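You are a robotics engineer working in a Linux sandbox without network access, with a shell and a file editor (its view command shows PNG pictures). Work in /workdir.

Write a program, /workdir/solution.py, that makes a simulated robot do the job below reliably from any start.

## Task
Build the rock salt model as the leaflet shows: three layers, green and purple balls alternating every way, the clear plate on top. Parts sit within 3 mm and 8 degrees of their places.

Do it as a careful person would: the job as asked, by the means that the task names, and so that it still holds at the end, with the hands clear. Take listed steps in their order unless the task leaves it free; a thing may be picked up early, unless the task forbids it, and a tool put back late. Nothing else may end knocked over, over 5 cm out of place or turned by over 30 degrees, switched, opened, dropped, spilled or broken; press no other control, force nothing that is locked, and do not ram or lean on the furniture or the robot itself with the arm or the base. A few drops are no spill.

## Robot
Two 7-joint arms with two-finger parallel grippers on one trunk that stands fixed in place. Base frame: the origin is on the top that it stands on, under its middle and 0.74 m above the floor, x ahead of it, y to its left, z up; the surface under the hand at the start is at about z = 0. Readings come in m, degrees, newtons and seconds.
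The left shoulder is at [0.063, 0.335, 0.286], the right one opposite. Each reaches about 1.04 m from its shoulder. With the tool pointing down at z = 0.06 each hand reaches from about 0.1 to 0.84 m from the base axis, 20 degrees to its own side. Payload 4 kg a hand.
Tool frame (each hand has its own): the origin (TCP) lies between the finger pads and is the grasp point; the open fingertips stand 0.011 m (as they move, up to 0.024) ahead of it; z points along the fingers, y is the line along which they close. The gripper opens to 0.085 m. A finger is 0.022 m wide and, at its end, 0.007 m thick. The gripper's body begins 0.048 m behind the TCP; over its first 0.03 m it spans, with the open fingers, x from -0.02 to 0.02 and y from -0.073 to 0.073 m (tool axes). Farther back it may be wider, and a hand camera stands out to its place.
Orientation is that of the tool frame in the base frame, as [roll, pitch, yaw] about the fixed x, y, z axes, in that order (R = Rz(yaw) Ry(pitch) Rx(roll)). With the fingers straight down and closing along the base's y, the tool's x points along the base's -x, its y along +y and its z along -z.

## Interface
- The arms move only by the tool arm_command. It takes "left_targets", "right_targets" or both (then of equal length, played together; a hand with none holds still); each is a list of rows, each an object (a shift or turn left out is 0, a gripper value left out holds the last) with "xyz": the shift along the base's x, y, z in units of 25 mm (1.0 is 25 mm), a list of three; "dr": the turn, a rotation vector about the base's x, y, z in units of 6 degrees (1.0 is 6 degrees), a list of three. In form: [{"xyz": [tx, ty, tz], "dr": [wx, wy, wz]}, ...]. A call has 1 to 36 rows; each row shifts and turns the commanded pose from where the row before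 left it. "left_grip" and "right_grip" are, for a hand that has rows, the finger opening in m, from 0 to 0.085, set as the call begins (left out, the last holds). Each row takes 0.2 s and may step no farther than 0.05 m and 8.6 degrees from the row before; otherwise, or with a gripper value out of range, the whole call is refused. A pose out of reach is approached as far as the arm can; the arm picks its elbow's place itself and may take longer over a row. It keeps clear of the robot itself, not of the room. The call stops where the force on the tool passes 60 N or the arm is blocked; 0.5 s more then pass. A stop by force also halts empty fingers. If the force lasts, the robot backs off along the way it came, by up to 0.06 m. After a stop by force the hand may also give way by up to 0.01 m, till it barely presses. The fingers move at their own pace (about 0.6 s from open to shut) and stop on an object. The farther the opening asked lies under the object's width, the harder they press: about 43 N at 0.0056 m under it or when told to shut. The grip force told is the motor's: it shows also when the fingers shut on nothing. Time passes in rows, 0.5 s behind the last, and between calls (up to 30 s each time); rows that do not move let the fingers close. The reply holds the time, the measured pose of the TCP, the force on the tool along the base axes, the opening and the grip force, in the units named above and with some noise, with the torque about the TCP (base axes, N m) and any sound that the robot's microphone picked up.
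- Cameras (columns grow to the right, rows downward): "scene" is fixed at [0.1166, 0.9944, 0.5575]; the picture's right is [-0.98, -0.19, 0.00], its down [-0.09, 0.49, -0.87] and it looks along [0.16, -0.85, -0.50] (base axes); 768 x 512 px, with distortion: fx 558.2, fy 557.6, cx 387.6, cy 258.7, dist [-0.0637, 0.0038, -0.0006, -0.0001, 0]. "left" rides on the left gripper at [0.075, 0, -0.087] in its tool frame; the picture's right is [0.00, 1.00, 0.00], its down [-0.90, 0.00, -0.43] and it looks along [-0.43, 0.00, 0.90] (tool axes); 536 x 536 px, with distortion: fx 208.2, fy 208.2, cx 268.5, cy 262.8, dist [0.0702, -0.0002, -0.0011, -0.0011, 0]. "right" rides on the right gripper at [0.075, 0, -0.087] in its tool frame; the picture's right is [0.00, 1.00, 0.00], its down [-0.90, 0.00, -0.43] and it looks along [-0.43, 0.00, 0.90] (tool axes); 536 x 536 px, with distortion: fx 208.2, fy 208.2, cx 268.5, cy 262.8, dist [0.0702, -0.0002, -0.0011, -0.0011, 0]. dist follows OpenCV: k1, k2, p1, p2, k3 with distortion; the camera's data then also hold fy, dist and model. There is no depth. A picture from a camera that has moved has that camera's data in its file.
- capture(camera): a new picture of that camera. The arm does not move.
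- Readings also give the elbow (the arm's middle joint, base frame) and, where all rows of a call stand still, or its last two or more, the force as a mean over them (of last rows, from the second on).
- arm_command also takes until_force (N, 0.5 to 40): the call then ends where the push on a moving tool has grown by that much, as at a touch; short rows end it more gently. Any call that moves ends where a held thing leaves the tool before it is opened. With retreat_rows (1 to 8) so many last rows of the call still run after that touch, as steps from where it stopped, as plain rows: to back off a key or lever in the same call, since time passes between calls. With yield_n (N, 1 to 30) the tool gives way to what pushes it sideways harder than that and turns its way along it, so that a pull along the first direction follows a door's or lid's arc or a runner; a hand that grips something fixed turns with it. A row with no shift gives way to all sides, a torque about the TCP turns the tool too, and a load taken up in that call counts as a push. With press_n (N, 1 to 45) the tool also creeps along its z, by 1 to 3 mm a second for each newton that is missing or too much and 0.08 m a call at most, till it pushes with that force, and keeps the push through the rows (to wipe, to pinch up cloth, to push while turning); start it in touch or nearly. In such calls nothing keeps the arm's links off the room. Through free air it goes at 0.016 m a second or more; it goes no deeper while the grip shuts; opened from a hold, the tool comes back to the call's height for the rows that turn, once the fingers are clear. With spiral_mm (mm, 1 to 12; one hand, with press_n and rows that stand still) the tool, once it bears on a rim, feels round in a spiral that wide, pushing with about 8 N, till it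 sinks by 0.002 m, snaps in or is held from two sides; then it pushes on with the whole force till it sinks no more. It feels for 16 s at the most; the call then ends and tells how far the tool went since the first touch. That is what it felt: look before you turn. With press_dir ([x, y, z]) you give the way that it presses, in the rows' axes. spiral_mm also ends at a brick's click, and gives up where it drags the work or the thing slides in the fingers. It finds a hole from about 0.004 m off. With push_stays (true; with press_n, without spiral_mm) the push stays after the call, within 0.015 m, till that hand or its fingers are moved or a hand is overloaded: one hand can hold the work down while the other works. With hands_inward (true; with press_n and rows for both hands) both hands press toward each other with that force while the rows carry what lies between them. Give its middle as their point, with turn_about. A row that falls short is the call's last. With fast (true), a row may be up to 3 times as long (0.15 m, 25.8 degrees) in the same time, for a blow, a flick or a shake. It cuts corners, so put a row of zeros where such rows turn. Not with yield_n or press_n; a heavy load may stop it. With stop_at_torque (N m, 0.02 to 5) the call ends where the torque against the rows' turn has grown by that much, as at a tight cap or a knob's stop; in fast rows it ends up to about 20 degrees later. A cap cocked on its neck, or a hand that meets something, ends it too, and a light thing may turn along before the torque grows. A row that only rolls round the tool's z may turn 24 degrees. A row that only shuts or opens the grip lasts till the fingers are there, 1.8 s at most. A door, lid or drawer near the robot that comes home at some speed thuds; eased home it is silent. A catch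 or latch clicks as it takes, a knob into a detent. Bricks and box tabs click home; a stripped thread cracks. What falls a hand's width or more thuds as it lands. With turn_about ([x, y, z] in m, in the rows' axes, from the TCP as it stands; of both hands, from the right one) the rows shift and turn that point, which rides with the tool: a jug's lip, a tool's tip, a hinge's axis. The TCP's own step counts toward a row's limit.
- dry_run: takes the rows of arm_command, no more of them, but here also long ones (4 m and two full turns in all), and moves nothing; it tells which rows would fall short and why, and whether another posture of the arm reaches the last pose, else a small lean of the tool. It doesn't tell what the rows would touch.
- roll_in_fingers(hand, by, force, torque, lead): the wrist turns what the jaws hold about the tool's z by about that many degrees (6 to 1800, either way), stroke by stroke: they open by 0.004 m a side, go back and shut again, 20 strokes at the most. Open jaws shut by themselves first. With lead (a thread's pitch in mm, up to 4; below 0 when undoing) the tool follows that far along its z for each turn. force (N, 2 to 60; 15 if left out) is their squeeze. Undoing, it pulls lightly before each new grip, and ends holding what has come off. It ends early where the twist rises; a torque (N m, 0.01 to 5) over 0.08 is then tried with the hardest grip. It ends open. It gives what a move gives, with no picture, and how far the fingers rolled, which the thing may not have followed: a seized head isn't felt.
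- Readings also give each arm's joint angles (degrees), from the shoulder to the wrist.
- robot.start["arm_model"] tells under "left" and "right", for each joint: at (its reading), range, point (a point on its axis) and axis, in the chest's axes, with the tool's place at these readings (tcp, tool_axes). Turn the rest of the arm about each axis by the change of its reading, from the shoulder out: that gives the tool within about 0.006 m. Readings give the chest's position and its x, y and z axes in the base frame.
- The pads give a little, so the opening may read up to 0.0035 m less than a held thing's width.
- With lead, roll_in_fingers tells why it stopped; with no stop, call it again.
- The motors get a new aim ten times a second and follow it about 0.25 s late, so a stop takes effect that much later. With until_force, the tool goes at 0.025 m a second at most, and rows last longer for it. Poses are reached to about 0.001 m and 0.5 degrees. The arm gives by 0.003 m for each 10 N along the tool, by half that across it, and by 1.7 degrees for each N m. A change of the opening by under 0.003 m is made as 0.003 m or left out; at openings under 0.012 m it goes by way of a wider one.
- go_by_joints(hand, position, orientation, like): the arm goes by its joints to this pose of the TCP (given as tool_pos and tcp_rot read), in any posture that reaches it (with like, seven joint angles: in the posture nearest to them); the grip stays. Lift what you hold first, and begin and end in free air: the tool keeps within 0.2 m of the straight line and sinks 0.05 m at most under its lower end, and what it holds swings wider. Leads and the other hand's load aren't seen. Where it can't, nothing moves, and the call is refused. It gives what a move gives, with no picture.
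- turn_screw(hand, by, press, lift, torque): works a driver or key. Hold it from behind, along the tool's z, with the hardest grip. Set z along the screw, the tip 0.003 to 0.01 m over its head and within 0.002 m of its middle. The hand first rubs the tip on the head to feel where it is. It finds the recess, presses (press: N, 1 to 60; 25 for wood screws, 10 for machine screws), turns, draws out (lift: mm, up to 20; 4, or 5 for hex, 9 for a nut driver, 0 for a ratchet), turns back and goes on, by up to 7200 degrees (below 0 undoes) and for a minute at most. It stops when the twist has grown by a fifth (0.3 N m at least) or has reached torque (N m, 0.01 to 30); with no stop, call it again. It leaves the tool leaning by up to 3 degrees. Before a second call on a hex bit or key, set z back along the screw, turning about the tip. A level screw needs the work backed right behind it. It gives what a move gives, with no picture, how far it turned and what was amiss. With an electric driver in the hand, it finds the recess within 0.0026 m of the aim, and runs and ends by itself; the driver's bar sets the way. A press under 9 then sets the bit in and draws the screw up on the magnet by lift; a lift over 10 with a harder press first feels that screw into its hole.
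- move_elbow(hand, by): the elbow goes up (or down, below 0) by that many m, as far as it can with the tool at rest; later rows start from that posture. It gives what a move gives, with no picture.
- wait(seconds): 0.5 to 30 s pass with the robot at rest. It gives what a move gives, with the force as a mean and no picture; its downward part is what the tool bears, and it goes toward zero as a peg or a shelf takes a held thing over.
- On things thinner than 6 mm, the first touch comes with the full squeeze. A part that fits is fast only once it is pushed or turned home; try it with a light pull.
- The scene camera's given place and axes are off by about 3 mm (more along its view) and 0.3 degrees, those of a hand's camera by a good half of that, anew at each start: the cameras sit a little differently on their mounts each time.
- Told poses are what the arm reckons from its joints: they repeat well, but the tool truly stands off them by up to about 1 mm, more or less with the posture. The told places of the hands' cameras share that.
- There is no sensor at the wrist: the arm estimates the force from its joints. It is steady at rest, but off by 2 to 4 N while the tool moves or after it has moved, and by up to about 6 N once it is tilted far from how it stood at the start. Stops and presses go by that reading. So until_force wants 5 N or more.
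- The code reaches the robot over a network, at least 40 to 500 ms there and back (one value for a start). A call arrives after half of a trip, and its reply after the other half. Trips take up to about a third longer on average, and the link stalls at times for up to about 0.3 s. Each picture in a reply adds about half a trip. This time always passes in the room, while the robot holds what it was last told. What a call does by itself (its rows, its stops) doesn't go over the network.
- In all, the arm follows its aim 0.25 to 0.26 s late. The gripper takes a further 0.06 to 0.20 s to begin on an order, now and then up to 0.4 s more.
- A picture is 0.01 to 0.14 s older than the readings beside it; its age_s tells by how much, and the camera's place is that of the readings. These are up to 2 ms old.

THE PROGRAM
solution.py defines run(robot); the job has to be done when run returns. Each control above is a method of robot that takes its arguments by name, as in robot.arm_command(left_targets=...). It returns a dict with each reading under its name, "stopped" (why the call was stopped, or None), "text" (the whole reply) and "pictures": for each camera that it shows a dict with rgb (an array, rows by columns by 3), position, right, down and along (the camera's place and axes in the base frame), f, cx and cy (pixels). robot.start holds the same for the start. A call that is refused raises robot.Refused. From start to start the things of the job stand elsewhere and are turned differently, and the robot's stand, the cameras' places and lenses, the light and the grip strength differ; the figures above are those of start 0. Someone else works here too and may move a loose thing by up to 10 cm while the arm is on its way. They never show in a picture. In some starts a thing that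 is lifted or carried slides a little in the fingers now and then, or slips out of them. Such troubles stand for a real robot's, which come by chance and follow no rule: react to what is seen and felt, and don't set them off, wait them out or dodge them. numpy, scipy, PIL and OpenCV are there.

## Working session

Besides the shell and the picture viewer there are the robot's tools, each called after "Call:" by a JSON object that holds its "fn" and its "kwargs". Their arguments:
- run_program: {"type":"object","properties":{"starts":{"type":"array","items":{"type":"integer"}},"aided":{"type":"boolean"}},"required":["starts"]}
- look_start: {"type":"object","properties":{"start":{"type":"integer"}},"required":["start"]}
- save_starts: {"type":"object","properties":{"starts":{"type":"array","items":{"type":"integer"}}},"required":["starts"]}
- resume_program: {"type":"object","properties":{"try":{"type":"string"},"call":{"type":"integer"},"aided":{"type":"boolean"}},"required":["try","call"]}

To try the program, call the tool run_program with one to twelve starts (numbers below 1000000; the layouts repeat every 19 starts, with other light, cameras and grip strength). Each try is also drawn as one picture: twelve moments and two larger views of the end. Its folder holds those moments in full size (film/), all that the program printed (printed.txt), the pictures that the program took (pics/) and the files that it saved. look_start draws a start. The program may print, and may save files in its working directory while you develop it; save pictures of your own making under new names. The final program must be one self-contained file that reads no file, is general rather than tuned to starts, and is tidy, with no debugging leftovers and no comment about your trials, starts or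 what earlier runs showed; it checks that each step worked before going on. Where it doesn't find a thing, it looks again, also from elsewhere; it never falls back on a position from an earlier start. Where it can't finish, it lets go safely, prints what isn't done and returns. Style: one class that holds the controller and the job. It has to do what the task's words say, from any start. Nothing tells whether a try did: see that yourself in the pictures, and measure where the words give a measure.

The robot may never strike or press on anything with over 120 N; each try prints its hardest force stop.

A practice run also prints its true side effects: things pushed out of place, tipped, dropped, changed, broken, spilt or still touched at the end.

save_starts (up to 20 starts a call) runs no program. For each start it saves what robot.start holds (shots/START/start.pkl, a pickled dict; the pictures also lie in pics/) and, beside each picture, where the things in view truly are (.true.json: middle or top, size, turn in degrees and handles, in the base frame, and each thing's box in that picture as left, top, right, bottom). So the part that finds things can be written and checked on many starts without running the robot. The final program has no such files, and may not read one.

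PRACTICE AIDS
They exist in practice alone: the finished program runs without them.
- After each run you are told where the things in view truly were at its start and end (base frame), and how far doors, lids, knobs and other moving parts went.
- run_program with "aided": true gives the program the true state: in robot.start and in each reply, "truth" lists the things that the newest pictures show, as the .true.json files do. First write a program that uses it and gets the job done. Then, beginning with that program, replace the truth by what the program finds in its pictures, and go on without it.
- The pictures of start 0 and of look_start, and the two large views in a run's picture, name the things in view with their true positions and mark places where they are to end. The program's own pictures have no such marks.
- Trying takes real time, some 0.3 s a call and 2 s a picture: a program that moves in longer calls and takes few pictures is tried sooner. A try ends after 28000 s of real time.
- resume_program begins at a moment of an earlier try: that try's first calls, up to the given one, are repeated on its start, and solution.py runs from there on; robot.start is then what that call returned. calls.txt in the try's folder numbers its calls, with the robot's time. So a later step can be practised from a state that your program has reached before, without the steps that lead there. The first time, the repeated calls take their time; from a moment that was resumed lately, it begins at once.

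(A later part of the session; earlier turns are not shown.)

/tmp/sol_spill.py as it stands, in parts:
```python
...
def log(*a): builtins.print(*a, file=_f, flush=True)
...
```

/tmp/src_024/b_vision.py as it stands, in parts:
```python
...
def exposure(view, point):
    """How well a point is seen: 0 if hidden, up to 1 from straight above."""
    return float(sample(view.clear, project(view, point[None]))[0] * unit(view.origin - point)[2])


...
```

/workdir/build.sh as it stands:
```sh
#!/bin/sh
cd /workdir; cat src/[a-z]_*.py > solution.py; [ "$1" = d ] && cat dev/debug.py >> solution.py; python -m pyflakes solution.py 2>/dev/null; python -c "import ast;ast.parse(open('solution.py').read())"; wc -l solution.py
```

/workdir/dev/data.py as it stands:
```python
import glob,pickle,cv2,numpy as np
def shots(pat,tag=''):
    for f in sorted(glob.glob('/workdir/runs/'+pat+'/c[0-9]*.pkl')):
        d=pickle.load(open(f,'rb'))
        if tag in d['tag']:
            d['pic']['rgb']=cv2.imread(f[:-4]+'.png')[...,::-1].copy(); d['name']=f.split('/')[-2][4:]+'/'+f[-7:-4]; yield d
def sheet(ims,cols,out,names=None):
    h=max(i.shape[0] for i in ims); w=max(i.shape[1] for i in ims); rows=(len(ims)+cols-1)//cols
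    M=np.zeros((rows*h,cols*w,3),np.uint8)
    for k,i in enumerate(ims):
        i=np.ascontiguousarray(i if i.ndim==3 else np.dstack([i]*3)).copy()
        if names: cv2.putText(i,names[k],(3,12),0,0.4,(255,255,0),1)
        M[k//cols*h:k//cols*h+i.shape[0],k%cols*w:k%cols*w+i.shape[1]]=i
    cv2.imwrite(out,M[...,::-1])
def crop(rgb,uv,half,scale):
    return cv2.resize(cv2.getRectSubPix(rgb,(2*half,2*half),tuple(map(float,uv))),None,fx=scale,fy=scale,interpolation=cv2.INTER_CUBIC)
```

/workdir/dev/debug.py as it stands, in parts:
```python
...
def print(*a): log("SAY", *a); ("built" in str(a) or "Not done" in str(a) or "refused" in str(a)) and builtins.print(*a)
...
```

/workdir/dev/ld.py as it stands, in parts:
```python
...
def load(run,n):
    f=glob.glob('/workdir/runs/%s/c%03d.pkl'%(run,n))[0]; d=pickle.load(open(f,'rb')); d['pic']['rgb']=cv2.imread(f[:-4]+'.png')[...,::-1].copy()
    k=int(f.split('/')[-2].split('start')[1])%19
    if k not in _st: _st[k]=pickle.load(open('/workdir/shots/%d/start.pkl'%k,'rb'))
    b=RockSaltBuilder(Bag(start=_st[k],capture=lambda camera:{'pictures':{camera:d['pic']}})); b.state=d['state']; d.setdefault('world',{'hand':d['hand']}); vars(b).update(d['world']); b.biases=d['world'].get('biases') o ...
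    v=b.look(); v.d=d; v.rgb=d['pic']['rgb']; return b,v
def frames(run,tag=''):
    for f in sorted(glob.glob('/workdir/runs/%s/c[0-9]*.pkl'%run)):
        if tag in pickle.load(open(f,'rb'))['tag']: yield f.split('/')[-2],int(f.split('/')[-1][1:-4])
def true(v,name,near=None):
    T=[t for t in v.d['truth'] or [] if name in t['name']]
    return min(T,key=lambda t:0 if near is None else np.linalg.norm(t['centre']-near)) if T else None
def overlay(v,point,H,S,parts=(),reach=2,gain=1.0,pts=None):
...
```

View /tmp/m.png

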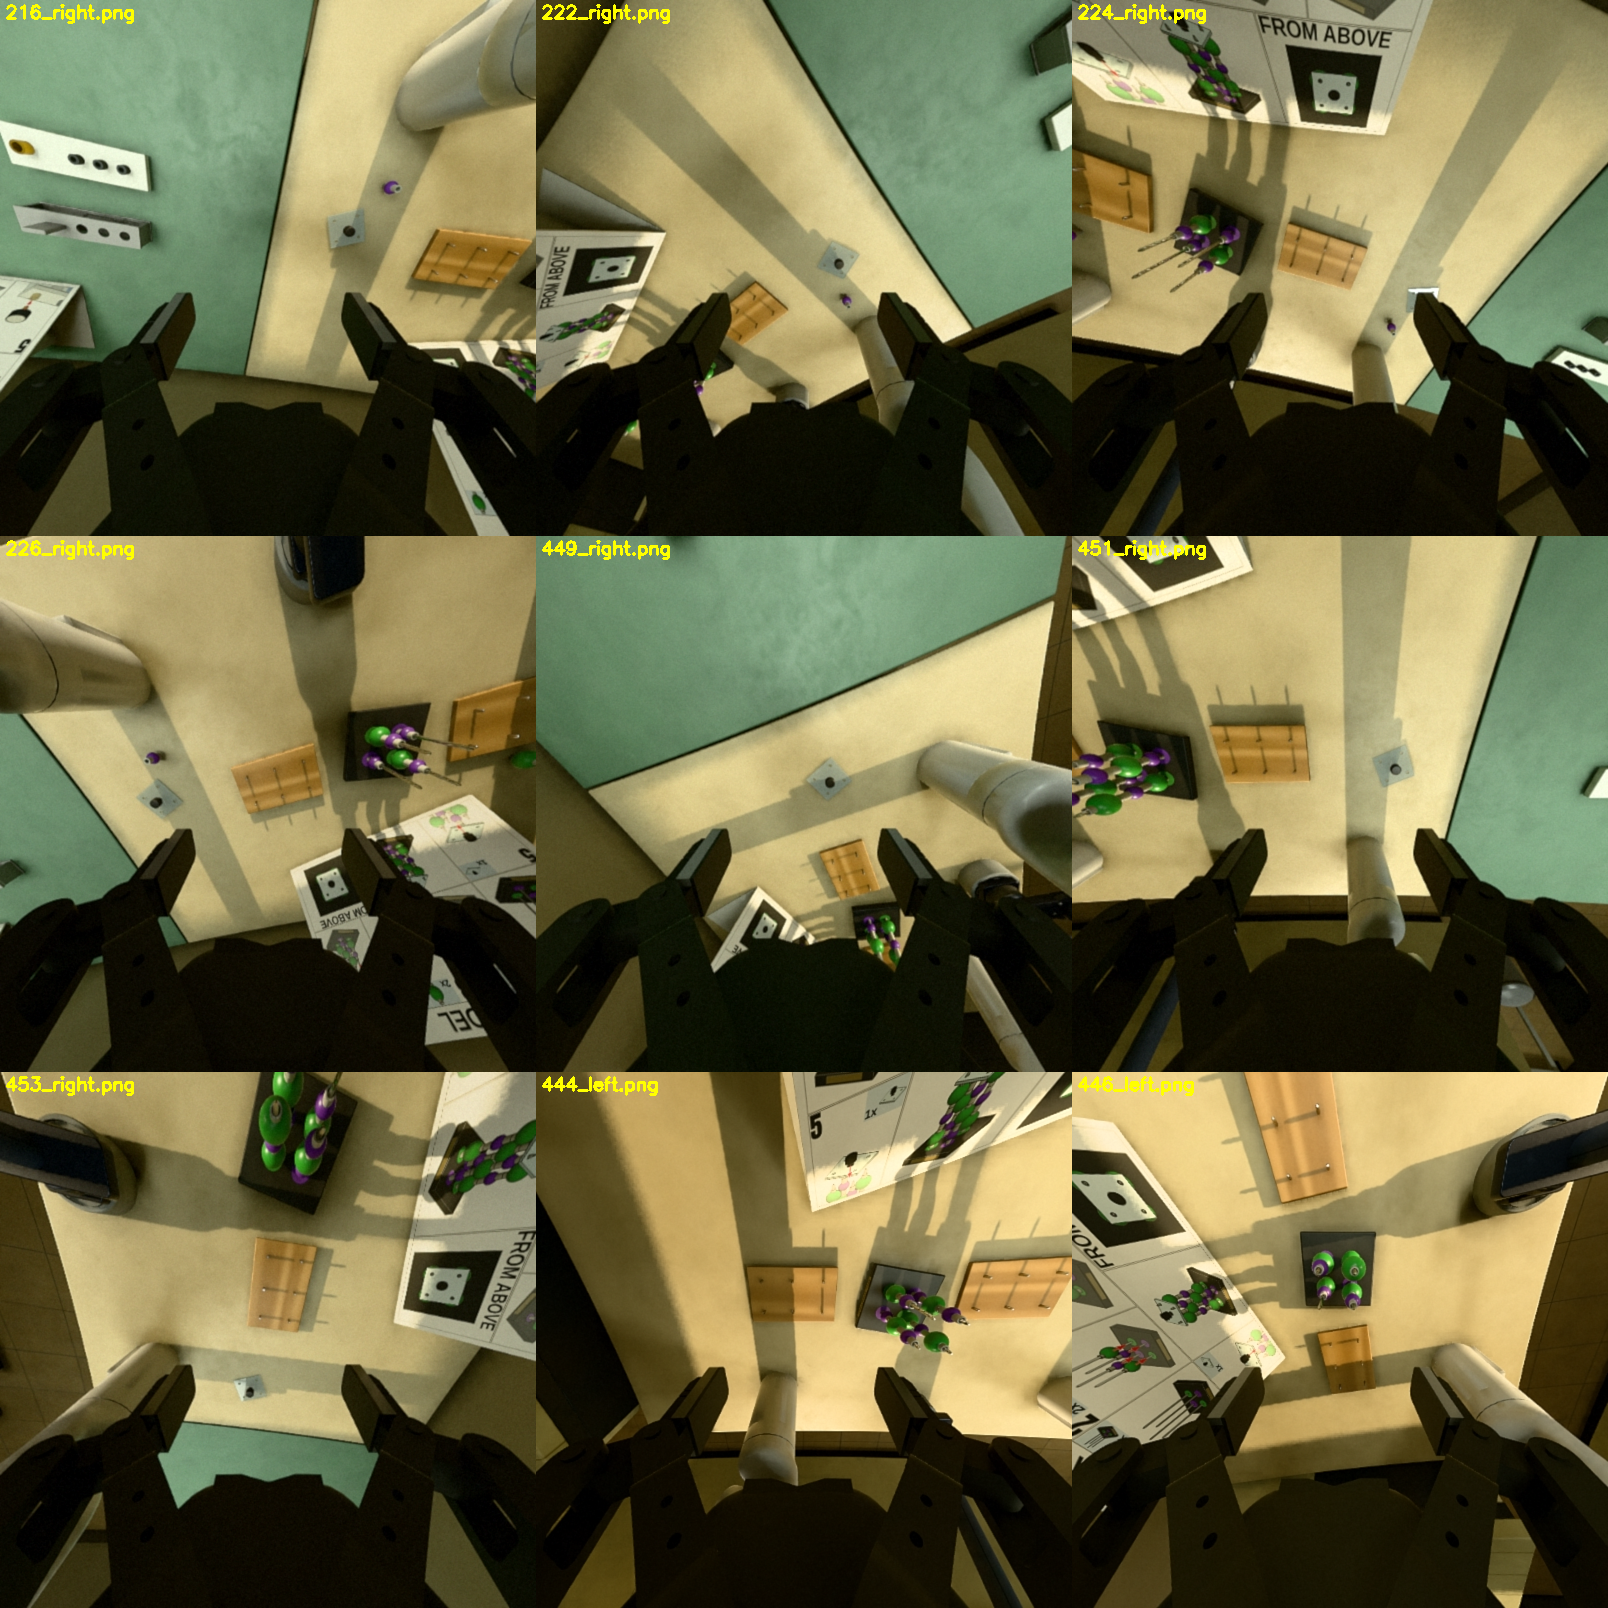

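View /tmp/m2.png

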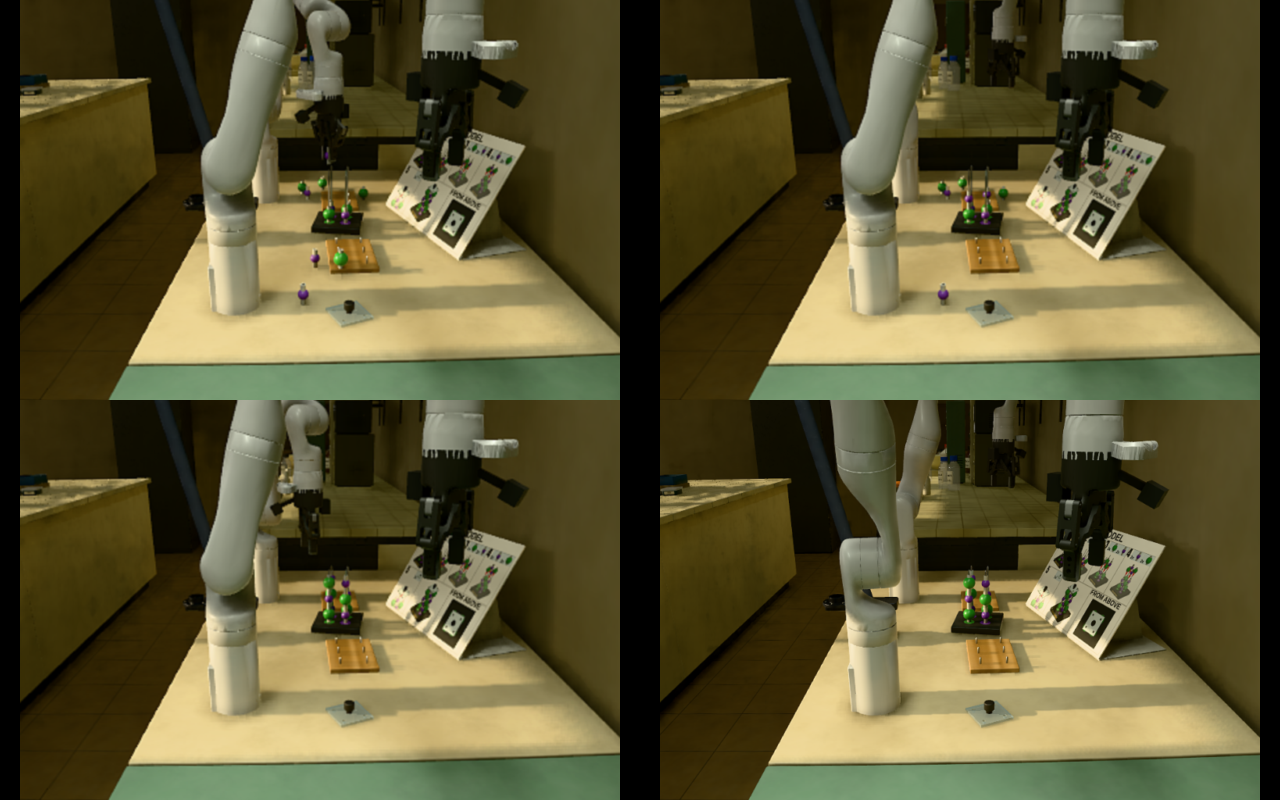

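```bash
cd /workdir && sed -n 150,167p runs/025_start103/calls.txt; cat dev/mkres.py; echo ----; cat dev/pdrop.py; echo ----; cat dev/debug.py
```

```text
150 307.6 s arm_command
151 308.9 s arm_command
152 310.6 s arm_command
153 310.7 s capture
154 315.2 s arm_command
155 315.4 s capture
156 319.7 s arm_command
157 319.9 s capture
158 321.0 s arm_command
159 324.6 s arm_command
160 324.8 s capture
161 327.5 s arm_command
162 328.6 s arm_command
163 330.3 s arm_command
164 331.6 s arm_command
165 333.3 s arm_command
166 338.6 s arm_command
167 338.8 s capture
"""usage: mkres.py harness.py RUN...  builds a solution.py that goes on from the moment the 12th ball is seated"""
import sys,os,re,base64,zlib
args=sys.argv[1:]
exec(open('/workdir/dev/ld.py').read())
W=[]
for run in args[1:]:
    P=[(int(f[-7:-4]),pickle.load(open(f,'rb'))) for f in sorted(glob.glob('/workdir/runs/%s/c[0-9]*.pkl'%run))]
    n,d=[(n,d) for n,d in P if d['tag']=='confirm' and d['world']['stacks'].sum()==11][-1]
    b,v=load(run,n); w=dict(d['world'],state=d['state'],arms=b.arms,stacks=np.full(4,3),capped=False,unsure=False,setbacks=[])
    W.append((list(d['pic']['position']),w))
    print(run,re.search(r'#(\d+) pic %d\n'%n,open('/workdir/runs/%s/log.txt'%run).read()).group(1))
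os.system("cd /workdir && ./build.sh d >/dev/null && sed -i 's/s.n > 260/s.n > 200/' solution.py && cat %s >> solution.py"%args[0])
open('/workdir/solution.py','a').write('''
import base64, zlib
def run(robot):
    W = pickle.loads(zlib.decompress(base64.b64decode(%r)))
    here = [np.array(p["position"]) for p in robot.start["pictures"].values()]
    w = min(W, key=lambda w: min(np.linalg.norm(h - w[0]) for h in here))[1]
    r = _Robot(robot); r.b = b = Debug.__new__(Debug); vars(b).update(w); b.robot = r
    try: b.build(); b.park(); builtins.print("capped", b.capped, "drops", getattr(b, "drops", 0))
    except Exception: log(traceback.format_exc()); builtins.print("EXC", traceback.format_exc()[-300:])
    log("END calls", r.calls, "pics", r.n)
'''%base64.b64encode(zlib.compress(pickle.dumps(W))).decode())
----

# ---- practice harness: lets the plate go on its way to the rods
_rng = np.random.default_rng(int(_time.time()))
_follow = Debug.follow
def _drop(s, path, grip=None, still=0, careful=False):
    s.drops = getattr(s, "drops", 0)
    names = [x.name for x in traceback.extract_stack()]
    if not (s.held and s.held.kind == "plate" and names[-2] == "travel" and names[-3] == "install" and len(path) > 5 and s.drops < 6):
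        return _follow(s, path, grip, still, careful)
    s.drops += 1
    k = int(np.clip(_rng.uniform(0.25, 1.05) * len(path), 1, len(path) - 1))
    _follow(s, path[:k + 1]); log("PDROP", k, len(path), _fmt(path[k]), "off %.3f" % apart(path[k][:3], s.base.centre))
    return _follow(s, path[k:], 0.04, 2)
Debug.follow = _drop
_survey = Debug.survey
def _sv(s, tour):
    _survey(s, tour)
    log("PLATE", [(t["centre"], t["tilt"]) for t in s.robot.truth or [] if "plate" in t["name"]], [_fmt(p) for p in s.loose if p.kind == "plate"], s.capped)
Debug.survey = _sv
PATIENCE = 10
----


# ---- development logging
import builtins, pickle, time as _time, traceback
_f = open("log.txt", "w")
np.set_printoptions(suppress=True, linewidth=250, precision=4)
def log(*a): builtins.print(*a, file=_f, flush=True)
def print(*a): log("SAY", *a); ("built" in str(a) or "Not done" in str(a) or "refused" in str(a)) and builtins.print(*a)
def _fmt(v):
    if isinstance(v, Bag): return "{" + " ".join(f"{k}={_fmt(x)}" for k, x in vars(v).items() if k in ("kind","hand","pose","cost","rod","turn","centre","yaw","rest","part","rough")) + (" ax=%s"%np.round(v.axes[:,2],2) if hasattr(v,"kind") and hasattr(v,"axes") else "") + "}"
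    if isinstance(v, np.ndarray): return "[" + " ".join("%.4f" % x if abs(x) < 1 else "%.1f" % x for x in v.ravel()[:9]) + "]"
    if isinstance(v, float): return "%.3f" % v
    return str(v)
class _Robot:
    def __init__(s, r): s.r = r; s.start = r.start; s.Refused = r.Refused; s.calls = 0; s.n = 0
    def __getattr__(s, k):
        def f(**a):
            if s.n > 260: raise RuntimeError("picture budget")
            s.calls += 1; o = getattr(s.r, k)(**a)
            if k == "capture":
                b = s.b; s.n += 1; h = a["camera"]; pic = dict(o["pictures"][h]); rgb = pic.pop("rgb")
                cv2.imwrite(f"c{s.n:03d}.png", rgb[..., ::-1])
                pickle.dump(dict(pic=pic, hand=h, tag=[x.name for x in traceback.extract_stack()][-3], truth=o.get("truth"), state={k: v for k, v in b.state.items() if k not in ("pictures", "truth")},
                                 world={k: getattr(b, k) for k in ("mounts","biases","held","leaflet","base","boards","loose","stacks","hand")}), open(f"c{s.n:03d}.pkl", "wb"))
                s.truth = o.get("truth"); log(f"  #{s.calls} pic {s.n}")
            return o
        return f
class Debug(RockSaltBuilder):
    def follow(s, path, grip=None, still=0, careful=False):
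        ok = super().follow(path, grip, still, careful); o = s.state; h = s.hand
        e = s.pose() - path[-1]; e[3] = wrap(e[3]); q = posture(s.arms[h], path[-1])
        log(f"  #{s.robot.calls} t{o['t']:.0f}", h[0], "c" if careful else "m", len(path) - 1, _fmt(path[-1]), "err", np.round(e[:3] * 1000, 1), np.round(e[3:], 1), "F", o[h + "_force"], "w", o[h + "_width"],
            "J", np.round(o[h + "_joint angles"]).astype(int), "de %.2f" % np.linalg.norm(o[h + "_elbow"] - q.elbow), "" if ok else "FAIL " + str(o["stopped"] or [l for l in o["text"].split("\n") if "out of reach" in l])[:190])
        return ok
def _wrap(name, after):
    base = getattr(RockSaltBuilder, name)
    def f(s, *a, **k):
        r = base(s, *a, **k); after(s, r, *a, **k); return r
    setattr(Debug, name, f)
def _true(s, part):
    T = [t for t in getattr(s.robot, "truth", None) or [] if part.kind in t["name"]]
    if not T: return ""
    t = min(T, key=lambda t: np.linalg.norm(t["centre"] - part.centre)); return "true-est %s tilt %s" % (np.round((t["centre"] - part.centre) * 1000, 1), t["tilt"])
_held, _fit_held = [None], fit_held
def fit_held(*a):
    _held[0] = _fit_held(*a); return _held[0]
_caller = lambda: traceback.extract_stack()[-4].name
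_wrap("measure", lambda s, r, p, v: (_caller() == "pick") and log("measure", r, _fmt(p), _true(s, p)))
_wrap("measure_held", lambda s, r, v: log("held", _fmt(s.held), "sh %.2f n %d" % (_held[0].share, _held[0].count) if _held[0] else "UNSEEN", _true(s, s.carried())))
_wrap("grasp", lambda s, r, p, w: log("hold", w, s.width(), _fmt(s.held)))
_wrap("locate_base", lambda s, r, v, a: log("base", r, _fmt(s.base)))
_wrap("survey", lambda s, r, t: log("SURVEY", _fmt(s.leaflet), _fmt(s.base), *map(_fmt, s.boards), "\n   ", "\n    ".join(map(_fmt, s.loose)), "\n", s.mounts))
_wrap("plan_install", lambda s, r, like=None: (not like or not r) and log("plan_install", _fmt(r)))
_wrap("plan_put_down", lambda s, r, like=None: log("plan_put_down", _fmt(r)))
_wrap("inspect", lambda s, r: log("INSPECT", s.stacks, s.capped))
_unwind = RockSaltBuilder.unwind
def _u(s):
    j = s.joints(); _unwind(s); j != s.joints() and log("UNWIND", j, s.joints())
Debug.unwind = _u
_recount = RockSaltBuilder.recount
def _r(s, *a):
    log("MARGINS", s.stacks, [(rod, ch, round(float(-ch * np.mean([_more(v, s.base, np.minimum(s.stacks, s.stacks + ch * (np.arange(4) == rod)), rod) for v in a[0]])), 2)) for rod in range(4) for ch in (1, -1) if 0 <= s.stacks[rod] + ch <= 3])
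    j = s.stacks.copy(); _recount(s, *a); (j != s.stacks).any() and log("RECOUNT", j, s.stacks)
Debug.recount = _r
_wrap("give_way", lambda s, r, p: log("GIVE WAY"))
_wrap("thread", lambda s, r, p, n: log("thread" if r else "MISS", n))
_pick = RockSaltBuilder.pick
Debug.pick = lambda s, plan: (log("PICK", _fmt(plan), s.stacks), _pick(s, plan))[1]
_more = shows_more
def shows_more(*a):
    r = _more(*a); traceback.extract_stack()[-2].name == "confirm" and log("shows_more %.2f" % r); return r
def run(robot):
    r = _Robot(robot); r.b = Debug(r)
    try: r.b.run()
    except Exception: log(traceback.format_exc()); raise
    log("END calls", r.calls, "pics", r.n, "cpu %.0f" % _time.process_time())
```

```bash
cd /workdir && cp solution.py /tmp/solution_025.py && cat > solution.py <<'EOF'
def run(robot):
    print(robot.start["text"][:600])
    for k in range(14):
        o = robot.capture(camera="scene")
        print(k, [(t["centre"], t.get("tilt")) for t in o.get("truth") or [] if "green" in t["name"] and t["centre"][1] < 0.0 or "green" in t["name"] and t["centre"][0] > 0.42])
        if k > 5: robot.wait(seconds=0.5)
EOF
```

```text
(no output)
```

Call:
{"fn": "resume_program", "kwargs": {"try": "025_start103", "call": 164, "aided": true}}

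```text
start 103: the program ran to its end; ended at 345 s after 22 calls; force stops 0; side effects: none; picture: runs/026_start103/film.png
truly, at the start (base frame, m): lattice base middle [0.282, 0.086, 0.083], turned 170.0 degrees; green chloride ball middle [0.273, -0.2, 0.034], turned -90.0 degrees; purple sodium ball middle [0.404, 0.02, 0.022], turned 47.0 degrees; green chloride ball middle [0.399, -0.07, 0.022], turned -3.0 degrees; purple sodium ball middle [0.191, -0.335, 0.022], turned -94.0 degrees; purple sodium ball middle [0.216, -0.168, 0.022], turned -93.0 degrees; green chloride ball middle [0.168, 0.113, 0.022], turned 49.0 degrees; purple sodium ball middle [0.402, 0.398, 0.022], turned -39.0 degrees; green chloride ball middle [0.374, 0.315, 0.022], turned -5.0 degrees; green chloride ball middle [0.247, 0.433, 0.022], turned -122.0 degrees; purple sodium ball middle [0.2, -0.041, 0.022], turned 24.0 degrees; green chloride ball middle [0.179, 0.387, 0.022], turned 18.0 degrees; purple sodium ball middle [0.196, 0.323, 0.022], turned -142.0 degrees; top plate middle [0.278, -0.377, 0.014], turned 23.0 degrees; leaflet middle [0.586, 0.079, 0.133], turned -74.0 degrees; peg board middle [0.301, -0.12, 0.014], turned -88.0 degrees
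truly, at the end (base frame, m): lattice base middle [0.282, 0.086, 0.083], turned 170.0 degrees; purple sodium ball middle [0.3, 0.06, 0.042], turned 43.0 degrees; green chloride ball middle [0.307, 0.104, 0.042], turned 102.0 degrees; purple sodium ball middle [0.191, -0.335, 0.022], turned -94.0 degrees; purple sodium ball middle [0.307, 0.103, 0.086], turned 89.0 degrees; green chloride ball middle [0.256, 0.068, 0.042], turned 45.0 degrees; purple sodium ball middle [0.256, 0.068, 0.086], turned 135.0 degrees; green chloride ball middle [0.374, 0.315, 0.022], turned -5.0 degrees; green chloride ball middle [0.247, 0.433, 0.022], turned -122.0 degrees; purple sodium ball middle [0.264, 0.111, 0.042], turned 111.0 degrees; green chloride ball middle [0.179, 0.387, 0.022], turned 18.0 degrees; purple sodium ball middle [0.196, 0.323, 0.022], turned -142.0 degrees; top plate middle [0.278, -0.377, 0.014], turned 23.0 degrees; peg board middle [0.301, -0.119, 0.014], turned -88.0 degrees; leaflet middle [0.586, 0.079, 0.133], turned -74.0 degrees; collection rack middle [0.355, -0.855, 0.042], turned -90.0 degrees
t: 331.6
left_tool_pos: [0.2772, -0.1618, 0.2276]
left_tcp_rot: [-179.7, 0.0, 43.3]
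left_force: [-0.1, 0.9, 0.3]
left_ft_torque: [0.03, -0.07, -0.04]
left_width: 0.0256
left_grip_force: 0.2
left_joint angles: [71.9, 34.7, 10.7, 73.2, -6.5, 73.0, -104.4]
left_elbow: [0.1402, 0.1031, 0.631]
right_tool_pos: [0.3888, -0.5593, 0.3392]
right_tcp_rot: [-179.9, 0.0, -35.0]
right_force: [1.1, 0.5, 0.0]
right_ft_torque: [-0.32, 0.24, 0.22]
right_width: 0.0852
right_grip_force: 0.0
right_joint angles: [14.4, 20.8, 70.9, 88.0, -19.8, 85.3, 22.0]
right_elbow: [0.2131, -0.301, 0.6771]
left joints allow a tu
0 [([0.197, -0.711, 0.022], 91)]
1 [([0.187, -0.771, 0.016], 93)]
2 [([0.186, -0.824, 0.016], 90)]
3 [([0.185, -0.874, 0.016], 90)]
4 [([0.183, -0.916, 0.016], 90)]
5 [([0.182, -0.958, 0.016], 90)]
6 [([0.181, -0.996, 0.016], 90)]
7 [([0.177, -1.117, 0.016], 90)]
8 [([0.177, -1.141, 0.016], 90)]
9 [([0.177, -1.141, 0.016], 90)]
10 [([0.177, -1.141, 0.016], 90)]
11 [([0.177, -1.141, 0.016], 90)]
12 [([0.177, -1.141, 0.016], 90)]
13 [([0.177, -1.141, 0.016], 90)]
```

```bash
cd /workdir && cp /tmp/solution_025.py solution.py && ls runs | sed 's/_start.*//' | uniq -c | tr '\n' ' '; cat dev/spill.py; grep -h "SPILL\|DROP" runs/01[3-6]*/log.txt | head -5
```

```text
      1 002       1 003       1 004       1 005      12 006       2 007      12 008       1 009       1 010       1 011      12 012       6 013       1 014       1 015       8 016      12 017       8 018       1 019       1 020       1 021       1 022       1 023       1 024      12 025       1 026 
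# ---- practice harness: lets some balls go in awkward places
_install = Debug.install
_rng = np.random.default_rng(int(_time.time()))
def _spill(s):
    k = s.stacks.sum(); s.spilt = getattr(s, "spilt", set())
    if k not in (1, 4, 6, 9) or k in s.spilt or abs(s.pose()[4]) > 15: return _install(s)
    for _ in range(300):
        if _rng.random() < 0.75:
            way = s.base.yaw + 90 * _rng.integers(4)
            spot = s.base.centre + level(way) * (BASE_HALF + _rng.uniform(-0.004, 0.03)) + level(way + 90) * _rng.uniform(-0.05, 0.05)
        else:
            way = _rng.uniform(0, 360); spot = s.boards[_rng.integers(2)].centre + level(way) * _rng.uniform(0.0, 0.1)
        pose = make_pose(at_height(spot, _rng.uniform(0.085, 0.13)), way + 180 * _rng.integers(2), _rng.choice([-30, -15, 15, 30]))
        route = np.array([[pose, shifted(pose, 0.04 * UP), shifted(pose, 0.08 * UP), raised(pose, TRANSIT)]])
        if cheapest(s.arms[s.hand], route, np.zeros(1), s.open_hand(), s.solids())[1] < 0.1: break
    else: return _install(s)
    s.spilt.add(k); log("SPILL", _fmt(pose))
    if s.travel(raised(pose, TRANSIT)): s.go(pose)
    s.release(); s.go(raised(pose, TRANSIT)); s.unsure = True
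Debug.install = _spill
SPILL [0.3778 0.2594 0.1144 99.9 15.0 0.0000]
SPILL [0.3330 0.0073 0.1021 222.6 15.0 0.0000]
SPILL [0.3251 -0.0506 0.0915 324.0 -15.0 0.0000]
SPILL [0.3790 0.2402 0.1216 280.0 -15.0 0.0000]
SPILL [0.4633 -0.0099 0.0895 79.8 -30.0 0.0000]
```

View /workdir/runs/026_start103/film.png

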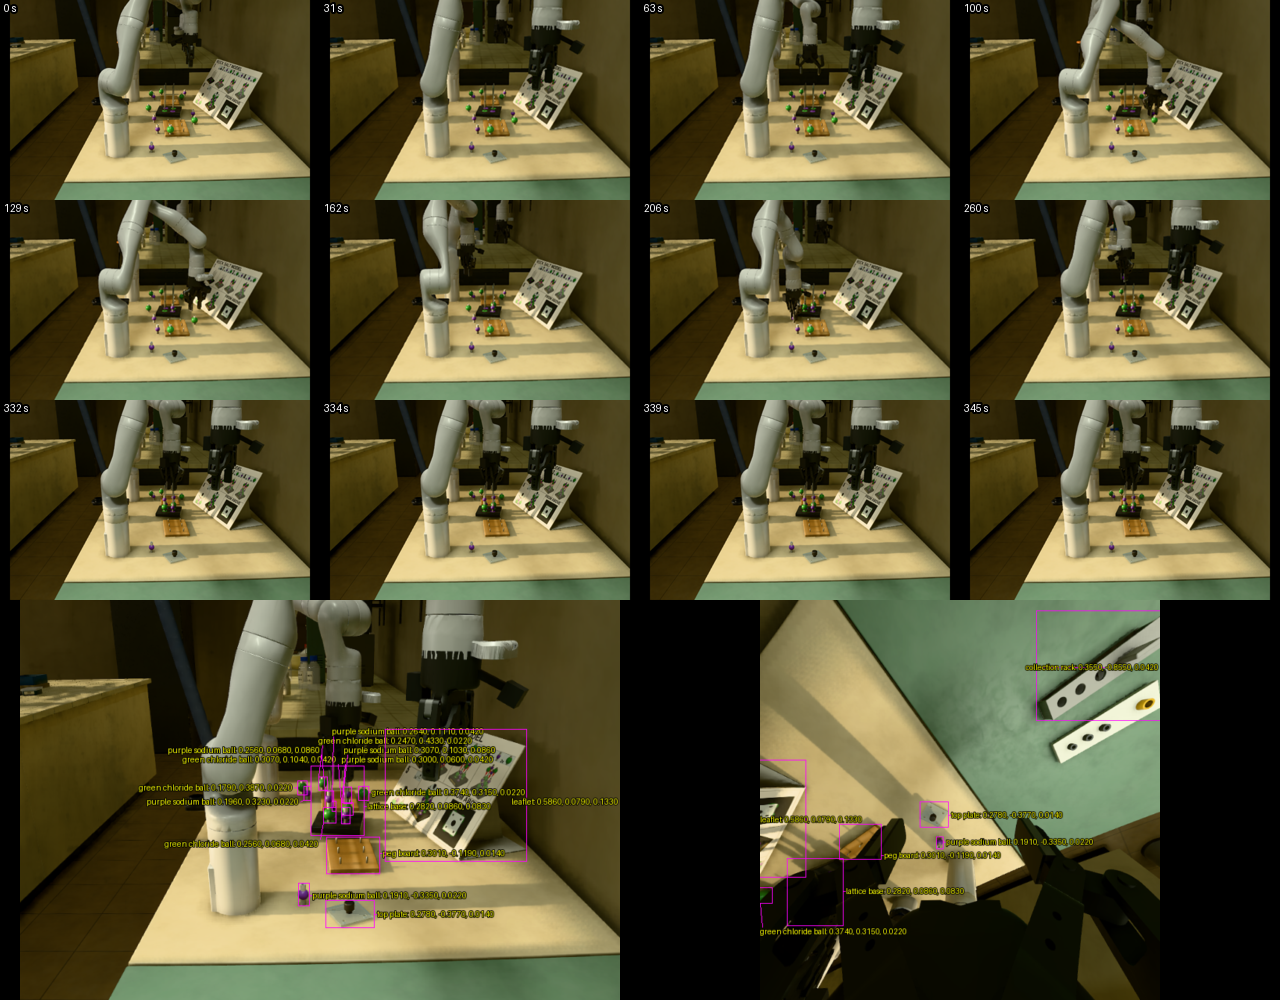

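```bash
cd /workdir && cat dev/ld.py | head -40; for f in runs/0{06,07,08,12,13,16,17,18}_*/log.txt; do n=$(grep -c "not held" $f); [ $n -gt 0 ] && echo $f $n $(grep -h "built\|Not done" $f | cut -c1-40); done; ls runs/0{06,07,08,12,13,16,17,18}_*/log.txt | wc -l
```

```text
import sys,time,glob,pickle; sys.path.insert(0,'/workdir/dev')
from data import *
exec(''.join(open(f).read() for f in sorted(glob.glob('/workdir/src/[a-z]_*.py'))))
np.set_printoptions(precision=2,suppress=True,linewidth=200)
_st={}
def load(run,n):
    f=glob.glob('/workdir/runs/%s/c%03d.pkl'%(run,n))[0]; d=pickle.load(open(f,'rb')); d['pic']['rgb']=cv2.imread(f[:-4]+'.png')[...,::-1].copy()
    k=int(f.split('/')[-2].split('start')[1])%19
    if k not in _st: _st[k]=pickle.load(open('/workdir/shots/%d/start.pkl'%k,'rb'))
    b=RockSaltBuilder(Bag(start=_st[k],capture=lambda camera:{'pictures':{camera:d['pic']}})); b.state=d['state']; d.setdefault('world',{'hand':d['hand']}); vars(b).update(d['world']); b.biases=d['world'].get('biases') or {h:np.zeros(3) for h in HANDS}
    v=b.look(); v.d=d; v.rgb=d['pic']['rgb']; return b,v
def frames(run,tag=''):
    for f in sorted(glob.glob('/workdir/runs/%s/c[0-9]*.pkl'%run)):
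        if tag in pickle.load(open(f,'rb'))['tag']: yield f.split('/')[-2],int(f.split('/')[-1][1:-4])
def true(v,name,near=None):
    T=[t for t in v.d['truth'] or [] if name in t['name']]
    return min(T,key=lambda t:0 if near is None else np.linalg.norm(t['centre']-near)) if T else None
def overlay(v,point,H,S,parts=(),reach=2,gain=1.0,pts=None):
    uv=project(v,point); im=crop(np.clip(v.rgb*float(gain),0,255).astype(np.uint8),uv,H,S); P=lambda q:tuple(np.round((q-uv+H)*S-.5).astype(int))
    for p in parts:
        e=find_edges(*p,reach)
        for q,qq,ok,ex in zip(project(p[0],p[1]),e.pixels,e.found,e.exposed):
            if q[0]<-5e3: continue
            cv2.circle(im,P(q),1,(255,0,0) if ex else (0,0,255),-1)
            if ok: cv2.circle(im,P(qq),1,(255,255,0),-1)
    if pts is not None:
        for q in project(v,pts): cv2.circle(im,P(q),1,(0,255,255),-1)
    return im
RUNS=[r.split('/')[-1] for r in sorted(glob.glob('/workdir/runs/00[56]*'))]
runs/007_start2/log.txt 4 SAY Not done: 5 balls and the top plate
runs/008_start2/log.txt 1 SAY Not done: 7 balls and the top plate
runs/008_start25/log.txt 1 SAY The model is built.
runs/008_start31/log.txt 1 SAY Not done: 2 balls and the top plate
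runs/012_start49/log.txt 2 SAY The model is built.
runs/012_start53/log.txt 1 SAY Not done: 1 balls and the top plate
runs/012_start55/log.txt 1 SAY The model is built.
runs/013_start57/log.txt 1 SAY The model is built.
runs/013_start58/log.txt 2 SAY Not done: 5 balls and the top plate
runs/013_start59/log.txt 1 SAY The model is built.
runs/013_start61/log.txt 1 SAY Not done: 1 balls and the top plate
runs/016_start64/log.txt 3 SAY Not done: 11 of the 12 balls are on
runs/016_start65/log.txt 1 SAY The model is built.
runs/016_start66/log.txt 2 SAY Not done: 7 of the 12 balls are on t
runs/016_start68/log.txt 5 SAY The model is built.
runs/017_start76/log.txt 1 SAY The model is built.
runs/017_start79/log.txt 1 SAY The model is built.
runs/018_start84/log.txt 2
runs/018_start86/log.txt 3
runs/018_start87/log.txt 4
runs/018_start88/log.txt 1
runs/018_start90/log.txt 1
72
```

```bash
cd /workdir && cat > dev/slips.py <<'EOF'
import re,glob,pickle,numpy as np,sys
for f in sorted(sum([glob.glob('/workdir/runs/%s_*/log.txt'%r) for r in sys.argv[1:]],[])):
    L=open(f).read().split('\n'); run=f.split('/')[-2]
    for i,l in enumerate(L):
        if 'not held' in l:
            kind=l.split()[1][:-1]
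            j=max(k for k in range(i) if L[k].startswith('hold'))
            mv=[x for x in L[j:i] if x.startswith('  #') and ' t' in x]
            t0=re.search(r' t(\d+)',[x for x in L[:j] if re.match(r'  #\d+ t',x)][-1]).group(1)
            stop=[x for x in mv if 'left the' in x] or mv[-2:-1] or mv[-1:]
            if not stop: continue
            m=re.match(r'  #\d+ t(\d+) \w \w \d+ \[(.*?)\] err \[(.*?)\]',stop[0])
            p=np.array(m[2].split(),float)[:3]+np.array(m[3].split(),float)/1000
            # pictures before / after
            n0=int([re.search(r'pic (\d+)',x)[1] for x in L[:j] if ' pic ' in x][-1])
            seen={}
            def balls(rng):
                out=[]
                for n in rng:
                    try: d=pickle.load(open(f[:-7]+'c%03d.pkl'%n,'rb'))
                    except Exception: continue
                    for t in d.get('truth') or []:
                        if kind in t['name'] and not any(np.linalg.norm(np.array(t['centre'])-o[0])<0.01 for o in out): out.append((np.array(t['centre']),t.get('tilt')))
                return out
            n1=int([re.search(r'pic (\d+)',x)[1] for x in L[:i] if ' pic ' in x][-1])
            before=balls(range(1,n1+1)); after=[a for a in balls(range(n1+1,n1+10)) if not any(np.linalg.norm(a[0]-b[0])<0.01 for b in before)]
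            print(run,kind,'dt',int(m[1])-int(t0),'at',np.round(p,2),'->',[(tuple(np.round(a[0],3).tolist()),a[1],round(float(np.linalg.norm((a[0]-p)[:2])),2)) for a in after[-2:]], 'left' if 'left the' in stop[0] else '')
EOF
python dev/slips.py 008 012 013 016 017 018
```

```text
008_start2 purple dt 9 at [0.46 0.02 0.21] -> [((0.465, 0.021, 0.042), 0, 0.0)] left
008_start25 green dt 11 at [0.24 0.17 0.22] -> [((-0.026, 0.107, 0.016), 90, 0.27)] left
008_start31 purple dt 6 at [0.35 0.25 0.22] -> [((0.113, 0.271, 0.011), 90, 0.23)] left
012_start49 green dt 2 at [ 0.35 -0.26  0.17] -> [((0.311, -0.291, 0.016), 120, 0.05)] left
012_start49 plate dt 4 at [0.26 0.11 0.22] -> [((0.213, 0.084, 0.014), 0, 0.05)] left
012_start53 purple dt 6 at [0.36 0.19 0.22] -> [((0.284, 0.2, 0.011), 90, 0.08)] left
012_start55 purple dt 2 at [ 0.25 -0.17  0.05] -> [] left
013_start57 purple dt 5 at [0.36 0.19 0.21] -> [((0.357, 0.188, 0.042), 0, 0.0)] left
013_start58 green dt 4 at [ 0.45 -0.3   0.23] -> [((0.43, -0.282, 0.016), 121, 0.02)] left
013_start58 purple dt 2 at [0.36 0.36 0.13] -> [((0.266, 0.322, 0.011), 90, 0.1)] left
013_start59 green dt 5 at [0.46 0.1  0.22] -> [((0.561, 0.273, 0.016), 120, 0.2)] left
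013_start61 green dt 3 at [0.5  0.21 0.17] -> [((0.491, 0.171, 0.016), 60, 0.04)] left
016_start64 green dt 3 at [0.36 0.44 0.16] -> [((0.399, 0.399, 0.016), 120, 0.05)] left
016_start64 green dt 5 at [0.37 0.33 0.22] -> [((0.368, 0.382, 0.016), 60, 0.05)] left
016_start64 purple dt 22 at [ 0.36 -0.43  0.1 ] -> [((0.393, -0.326, 0.011), 90, 0.11)] left
016_start65 green dt 6 at [0.27 0.17 0.23] -> [((0.271, 0.188, 0.015), 61, 0.02)] left
016_start66 purple dt 5 at [0.36 0.33 0.32] -> [((0.323, 0.444, 0.011), 90, 0.12)] left
016_start66 purple dt 58 at [0.21 0.15 0.23] -> [((0.175, 0.167, 0.011), 90, 0.04)] left
016_start68 green dt 16 at [0.31 0.19 0.18] -> [((0.31, 0.187, 0.042), 0, 0.0)] left
016_start68 purple dt 7 at [0.38 0.06 0.22] -> [((0.211, 0.184, 0.011), 90, 0.21)] left
016_start68 purple dt 4 at [0.44 0.24 0.23] -> [((0.463, 0.264, 0.011), 90, 0.03)] left
016_start68 green dt 5 at [ 0.43 -0.17  0.23] -> [((0.239, -0.118, 0.016), 90, 0.2)] left
016_start68 purple dt 5 at [ 0.38 -0.18  0.22] -> [((0.266, -0.173, 0.011), 90, 0.12)] left
017_start76 green dt 5 at [0.26 0.16 0.22] -> [((0.128, 0.195, 0.016), 60, 0.13)] left
017_start79 purple dt 5 at [0.38 0.28 0.22] -> [((0.407, 0.357, 0.011), 90, 0.08)] left
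018_start84 plate dt 2 at [ 0.28 -0.38  0.06] -> [] left
018_start84 plate dt 3 at [ 0.29 -0.38  0.19] -> [] left
018_start86 green dt 10 at [ 0.31 -0.02  0.22] -> [((0.414, -0.009, 0.016), 60, 0.1)] left
018_start86 green dt 5 at [0.21 0.04 0.23] -> [((0.164, -0.009, 0.016), 120, 0.07)] left
018_start86 green dt 22 at [ 0.33 -0.35  0.06] -> [((0.365, -0.321, 0.015), 90, 0.04)] left
018_start87 green dt 4 at [0.29 0.21 0.22] -> [((0.159, 0.385, 0.016), 90, 0.22)] left
018_start87 purple dt 5 at [0.34 0.29 0.22] -> [((0.332, 0.382, 0.022), 90, 0.09)] left
018_start87 green dt 6 at [0.34 0.25 0.22] -> [((0.057, 0.197, 0.016), 120, 0.29)] left
018_start87 green dt 5 at [0.22 0.17 0.22] -> [] left
018_start88 plate dt 5 at [ 0.19 -0.2   0.23] -> [((0.21, -0.235, 0.014), 0, 0.05)] left
018_start90 purple dt 3 at [ 0.33 -0.32  0.23] -> [((0.372, -0.302, 0.011), 90, 0.04)] left
```

```bash
cd /workdir && for r in 019_start82 020_start83 021_start84 022_start88 023_start89 024_start90; do echo $r; grep "PDROP\|^PLATE" runs/$r/log.txt | awk '!s[$0]++' | cut -c1-170 | head -8; done; cat > dev/t2.py <<'EOF'
exec(open('/workdir/dev/ld.py').read())
rows=[]
for run in ('019_start82','020_start83','022_start88','021_start84'):
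    ims=[]
    for r,n in list(frames(run))[::-1]:
        b,v=load(r,n); t=true(v,'plate')
        if t is None: continue
        e=exposure(v.whole,np.array(t['centre']))
        ims.append((e,n,v,t))
        if len(ims)>13: break
    ims.sort(key=lambda x:-x[0]); print(run,ims[0][3])
    rows.append(np.hstack([overlay(v,np.array(t['centre']),55,3) for e,n,v,t in ims[:5]]))
cv2.imwrite('/tmp/m.png',np.vstack(rows)[...,::-1])
EOF
python dev/t2.py
```

```text
019_start82
PDROP 20 23 [0.2689 0.1337 0.2179 -74.6 0.0088 0.2001] off 0.033
PLATE [([0.302, 0.065, 0.014], 180)] [] False
020_start83
PDROP 10 17 [0.2107 0.1274 0.2700 216.7 -0.3337 -0.1334] off 0.069
PLATE [([0.176, -0.002, 0.014], 0)] ['{kind=plate centre=[0.1765 -0.0012 0.0000] ax=[-0. -0.  1.]}'] False
PDROP 5 7 [0.2424 0.1495 0.2186 60.6 0.0998 0.3834] off 0.033
PLATE [([0.217, 0.104, 0.014], 180)] [] False
021_start84
PLATE [([0.292, -0.384, 0.014], 0)] ['{kind=plate centre=[0.2942 -0.3841 0.0000] ax=[-0. -0.  1.]}'] False
PLATE [([0.291, -0.384, 0.014], 0)] ['{kind=plate centre=[0.2917 -0.3840 0.0000] ax=[ 0. -0.  1.]}'] False
PDROP 14 15 [0.2842 0.0848 0.2166 -31.3 -10.2 0.2949] off 0.002
PLATE [([0.285, 0.087, 0.18], 0)] [] False
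022_start88
PLATE [([0.113, -0.194, 0.016], 139)] [] False
023_start89
PDROP 15 28 [0.4275 -0.1604 0.2226 42.0 -0.1000 0.1447] off 0.220
PLATE [([0.415, -0.138, 0.014], 0)] ['{kind=plate centre=[0.4141 -0.1387 0.0000] ax=[0. 0. 1.]}'] False
PDROP 5 6 [0.2861 0.0072 0.2172 45.4 0.3001 -0.0999] off 0.001
PLATE [([0.287, 0.008, 0.165], 0)] [] False
PLATE [([0.287, 0.008, 0.165], 0)] [] True
024_start90
PDROP 3 10 [0.3390 -0.1477 0.2256 -132.1 -0.2668 -0.0000] off 0.203
PLATE [([0.339, -0.081, 0.02], 9)] ['{kind=plate centre=[0.3348 -0.0799 0.0000] ax=[ 0. -0.  1.]}'] False
PDROP 14 17 [0.2900 0.0484 0.2700 -20.7 0.1002 -0.0001] off 0.000
PLATE [([0.297, 0.045, 0.179], 5)] [] False
019_start82 {'name': 'top plate', 'centre': [0.302, 0.065, 0.014], 'size': [0.068, 0.068, 0.027], 'yaw': -167.0, 'tilt': 180, 'foot_top_z': [0.0, 0.027]}
020_start83 {'name': 'top plate', 'centre': [0.217, 0.104, 0.014], 'size': [0.068, 0.068, 0.027], 'yaw': -152.0, 'tilt': 180, 'foot_top_z': [0.0, 0.027]}
022_start88 {'name': 'top plate', 'centre': [0.113, -0.194, 0.016], 'size': [0.068, 0.068, 0.027], 'yaw': 106.0, 'tilt': 139, 'foot_top_z': [-0.017, 0.048]}
021_start84 {'name': 'top plate', 'centre': [0.285, 0.087, 0.18], 'size': [0.068, 0.068, 0.027], 'yaw': -8.0, 'tilt': 0, 'foot_top_z': [0.166, 0.193]}
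```

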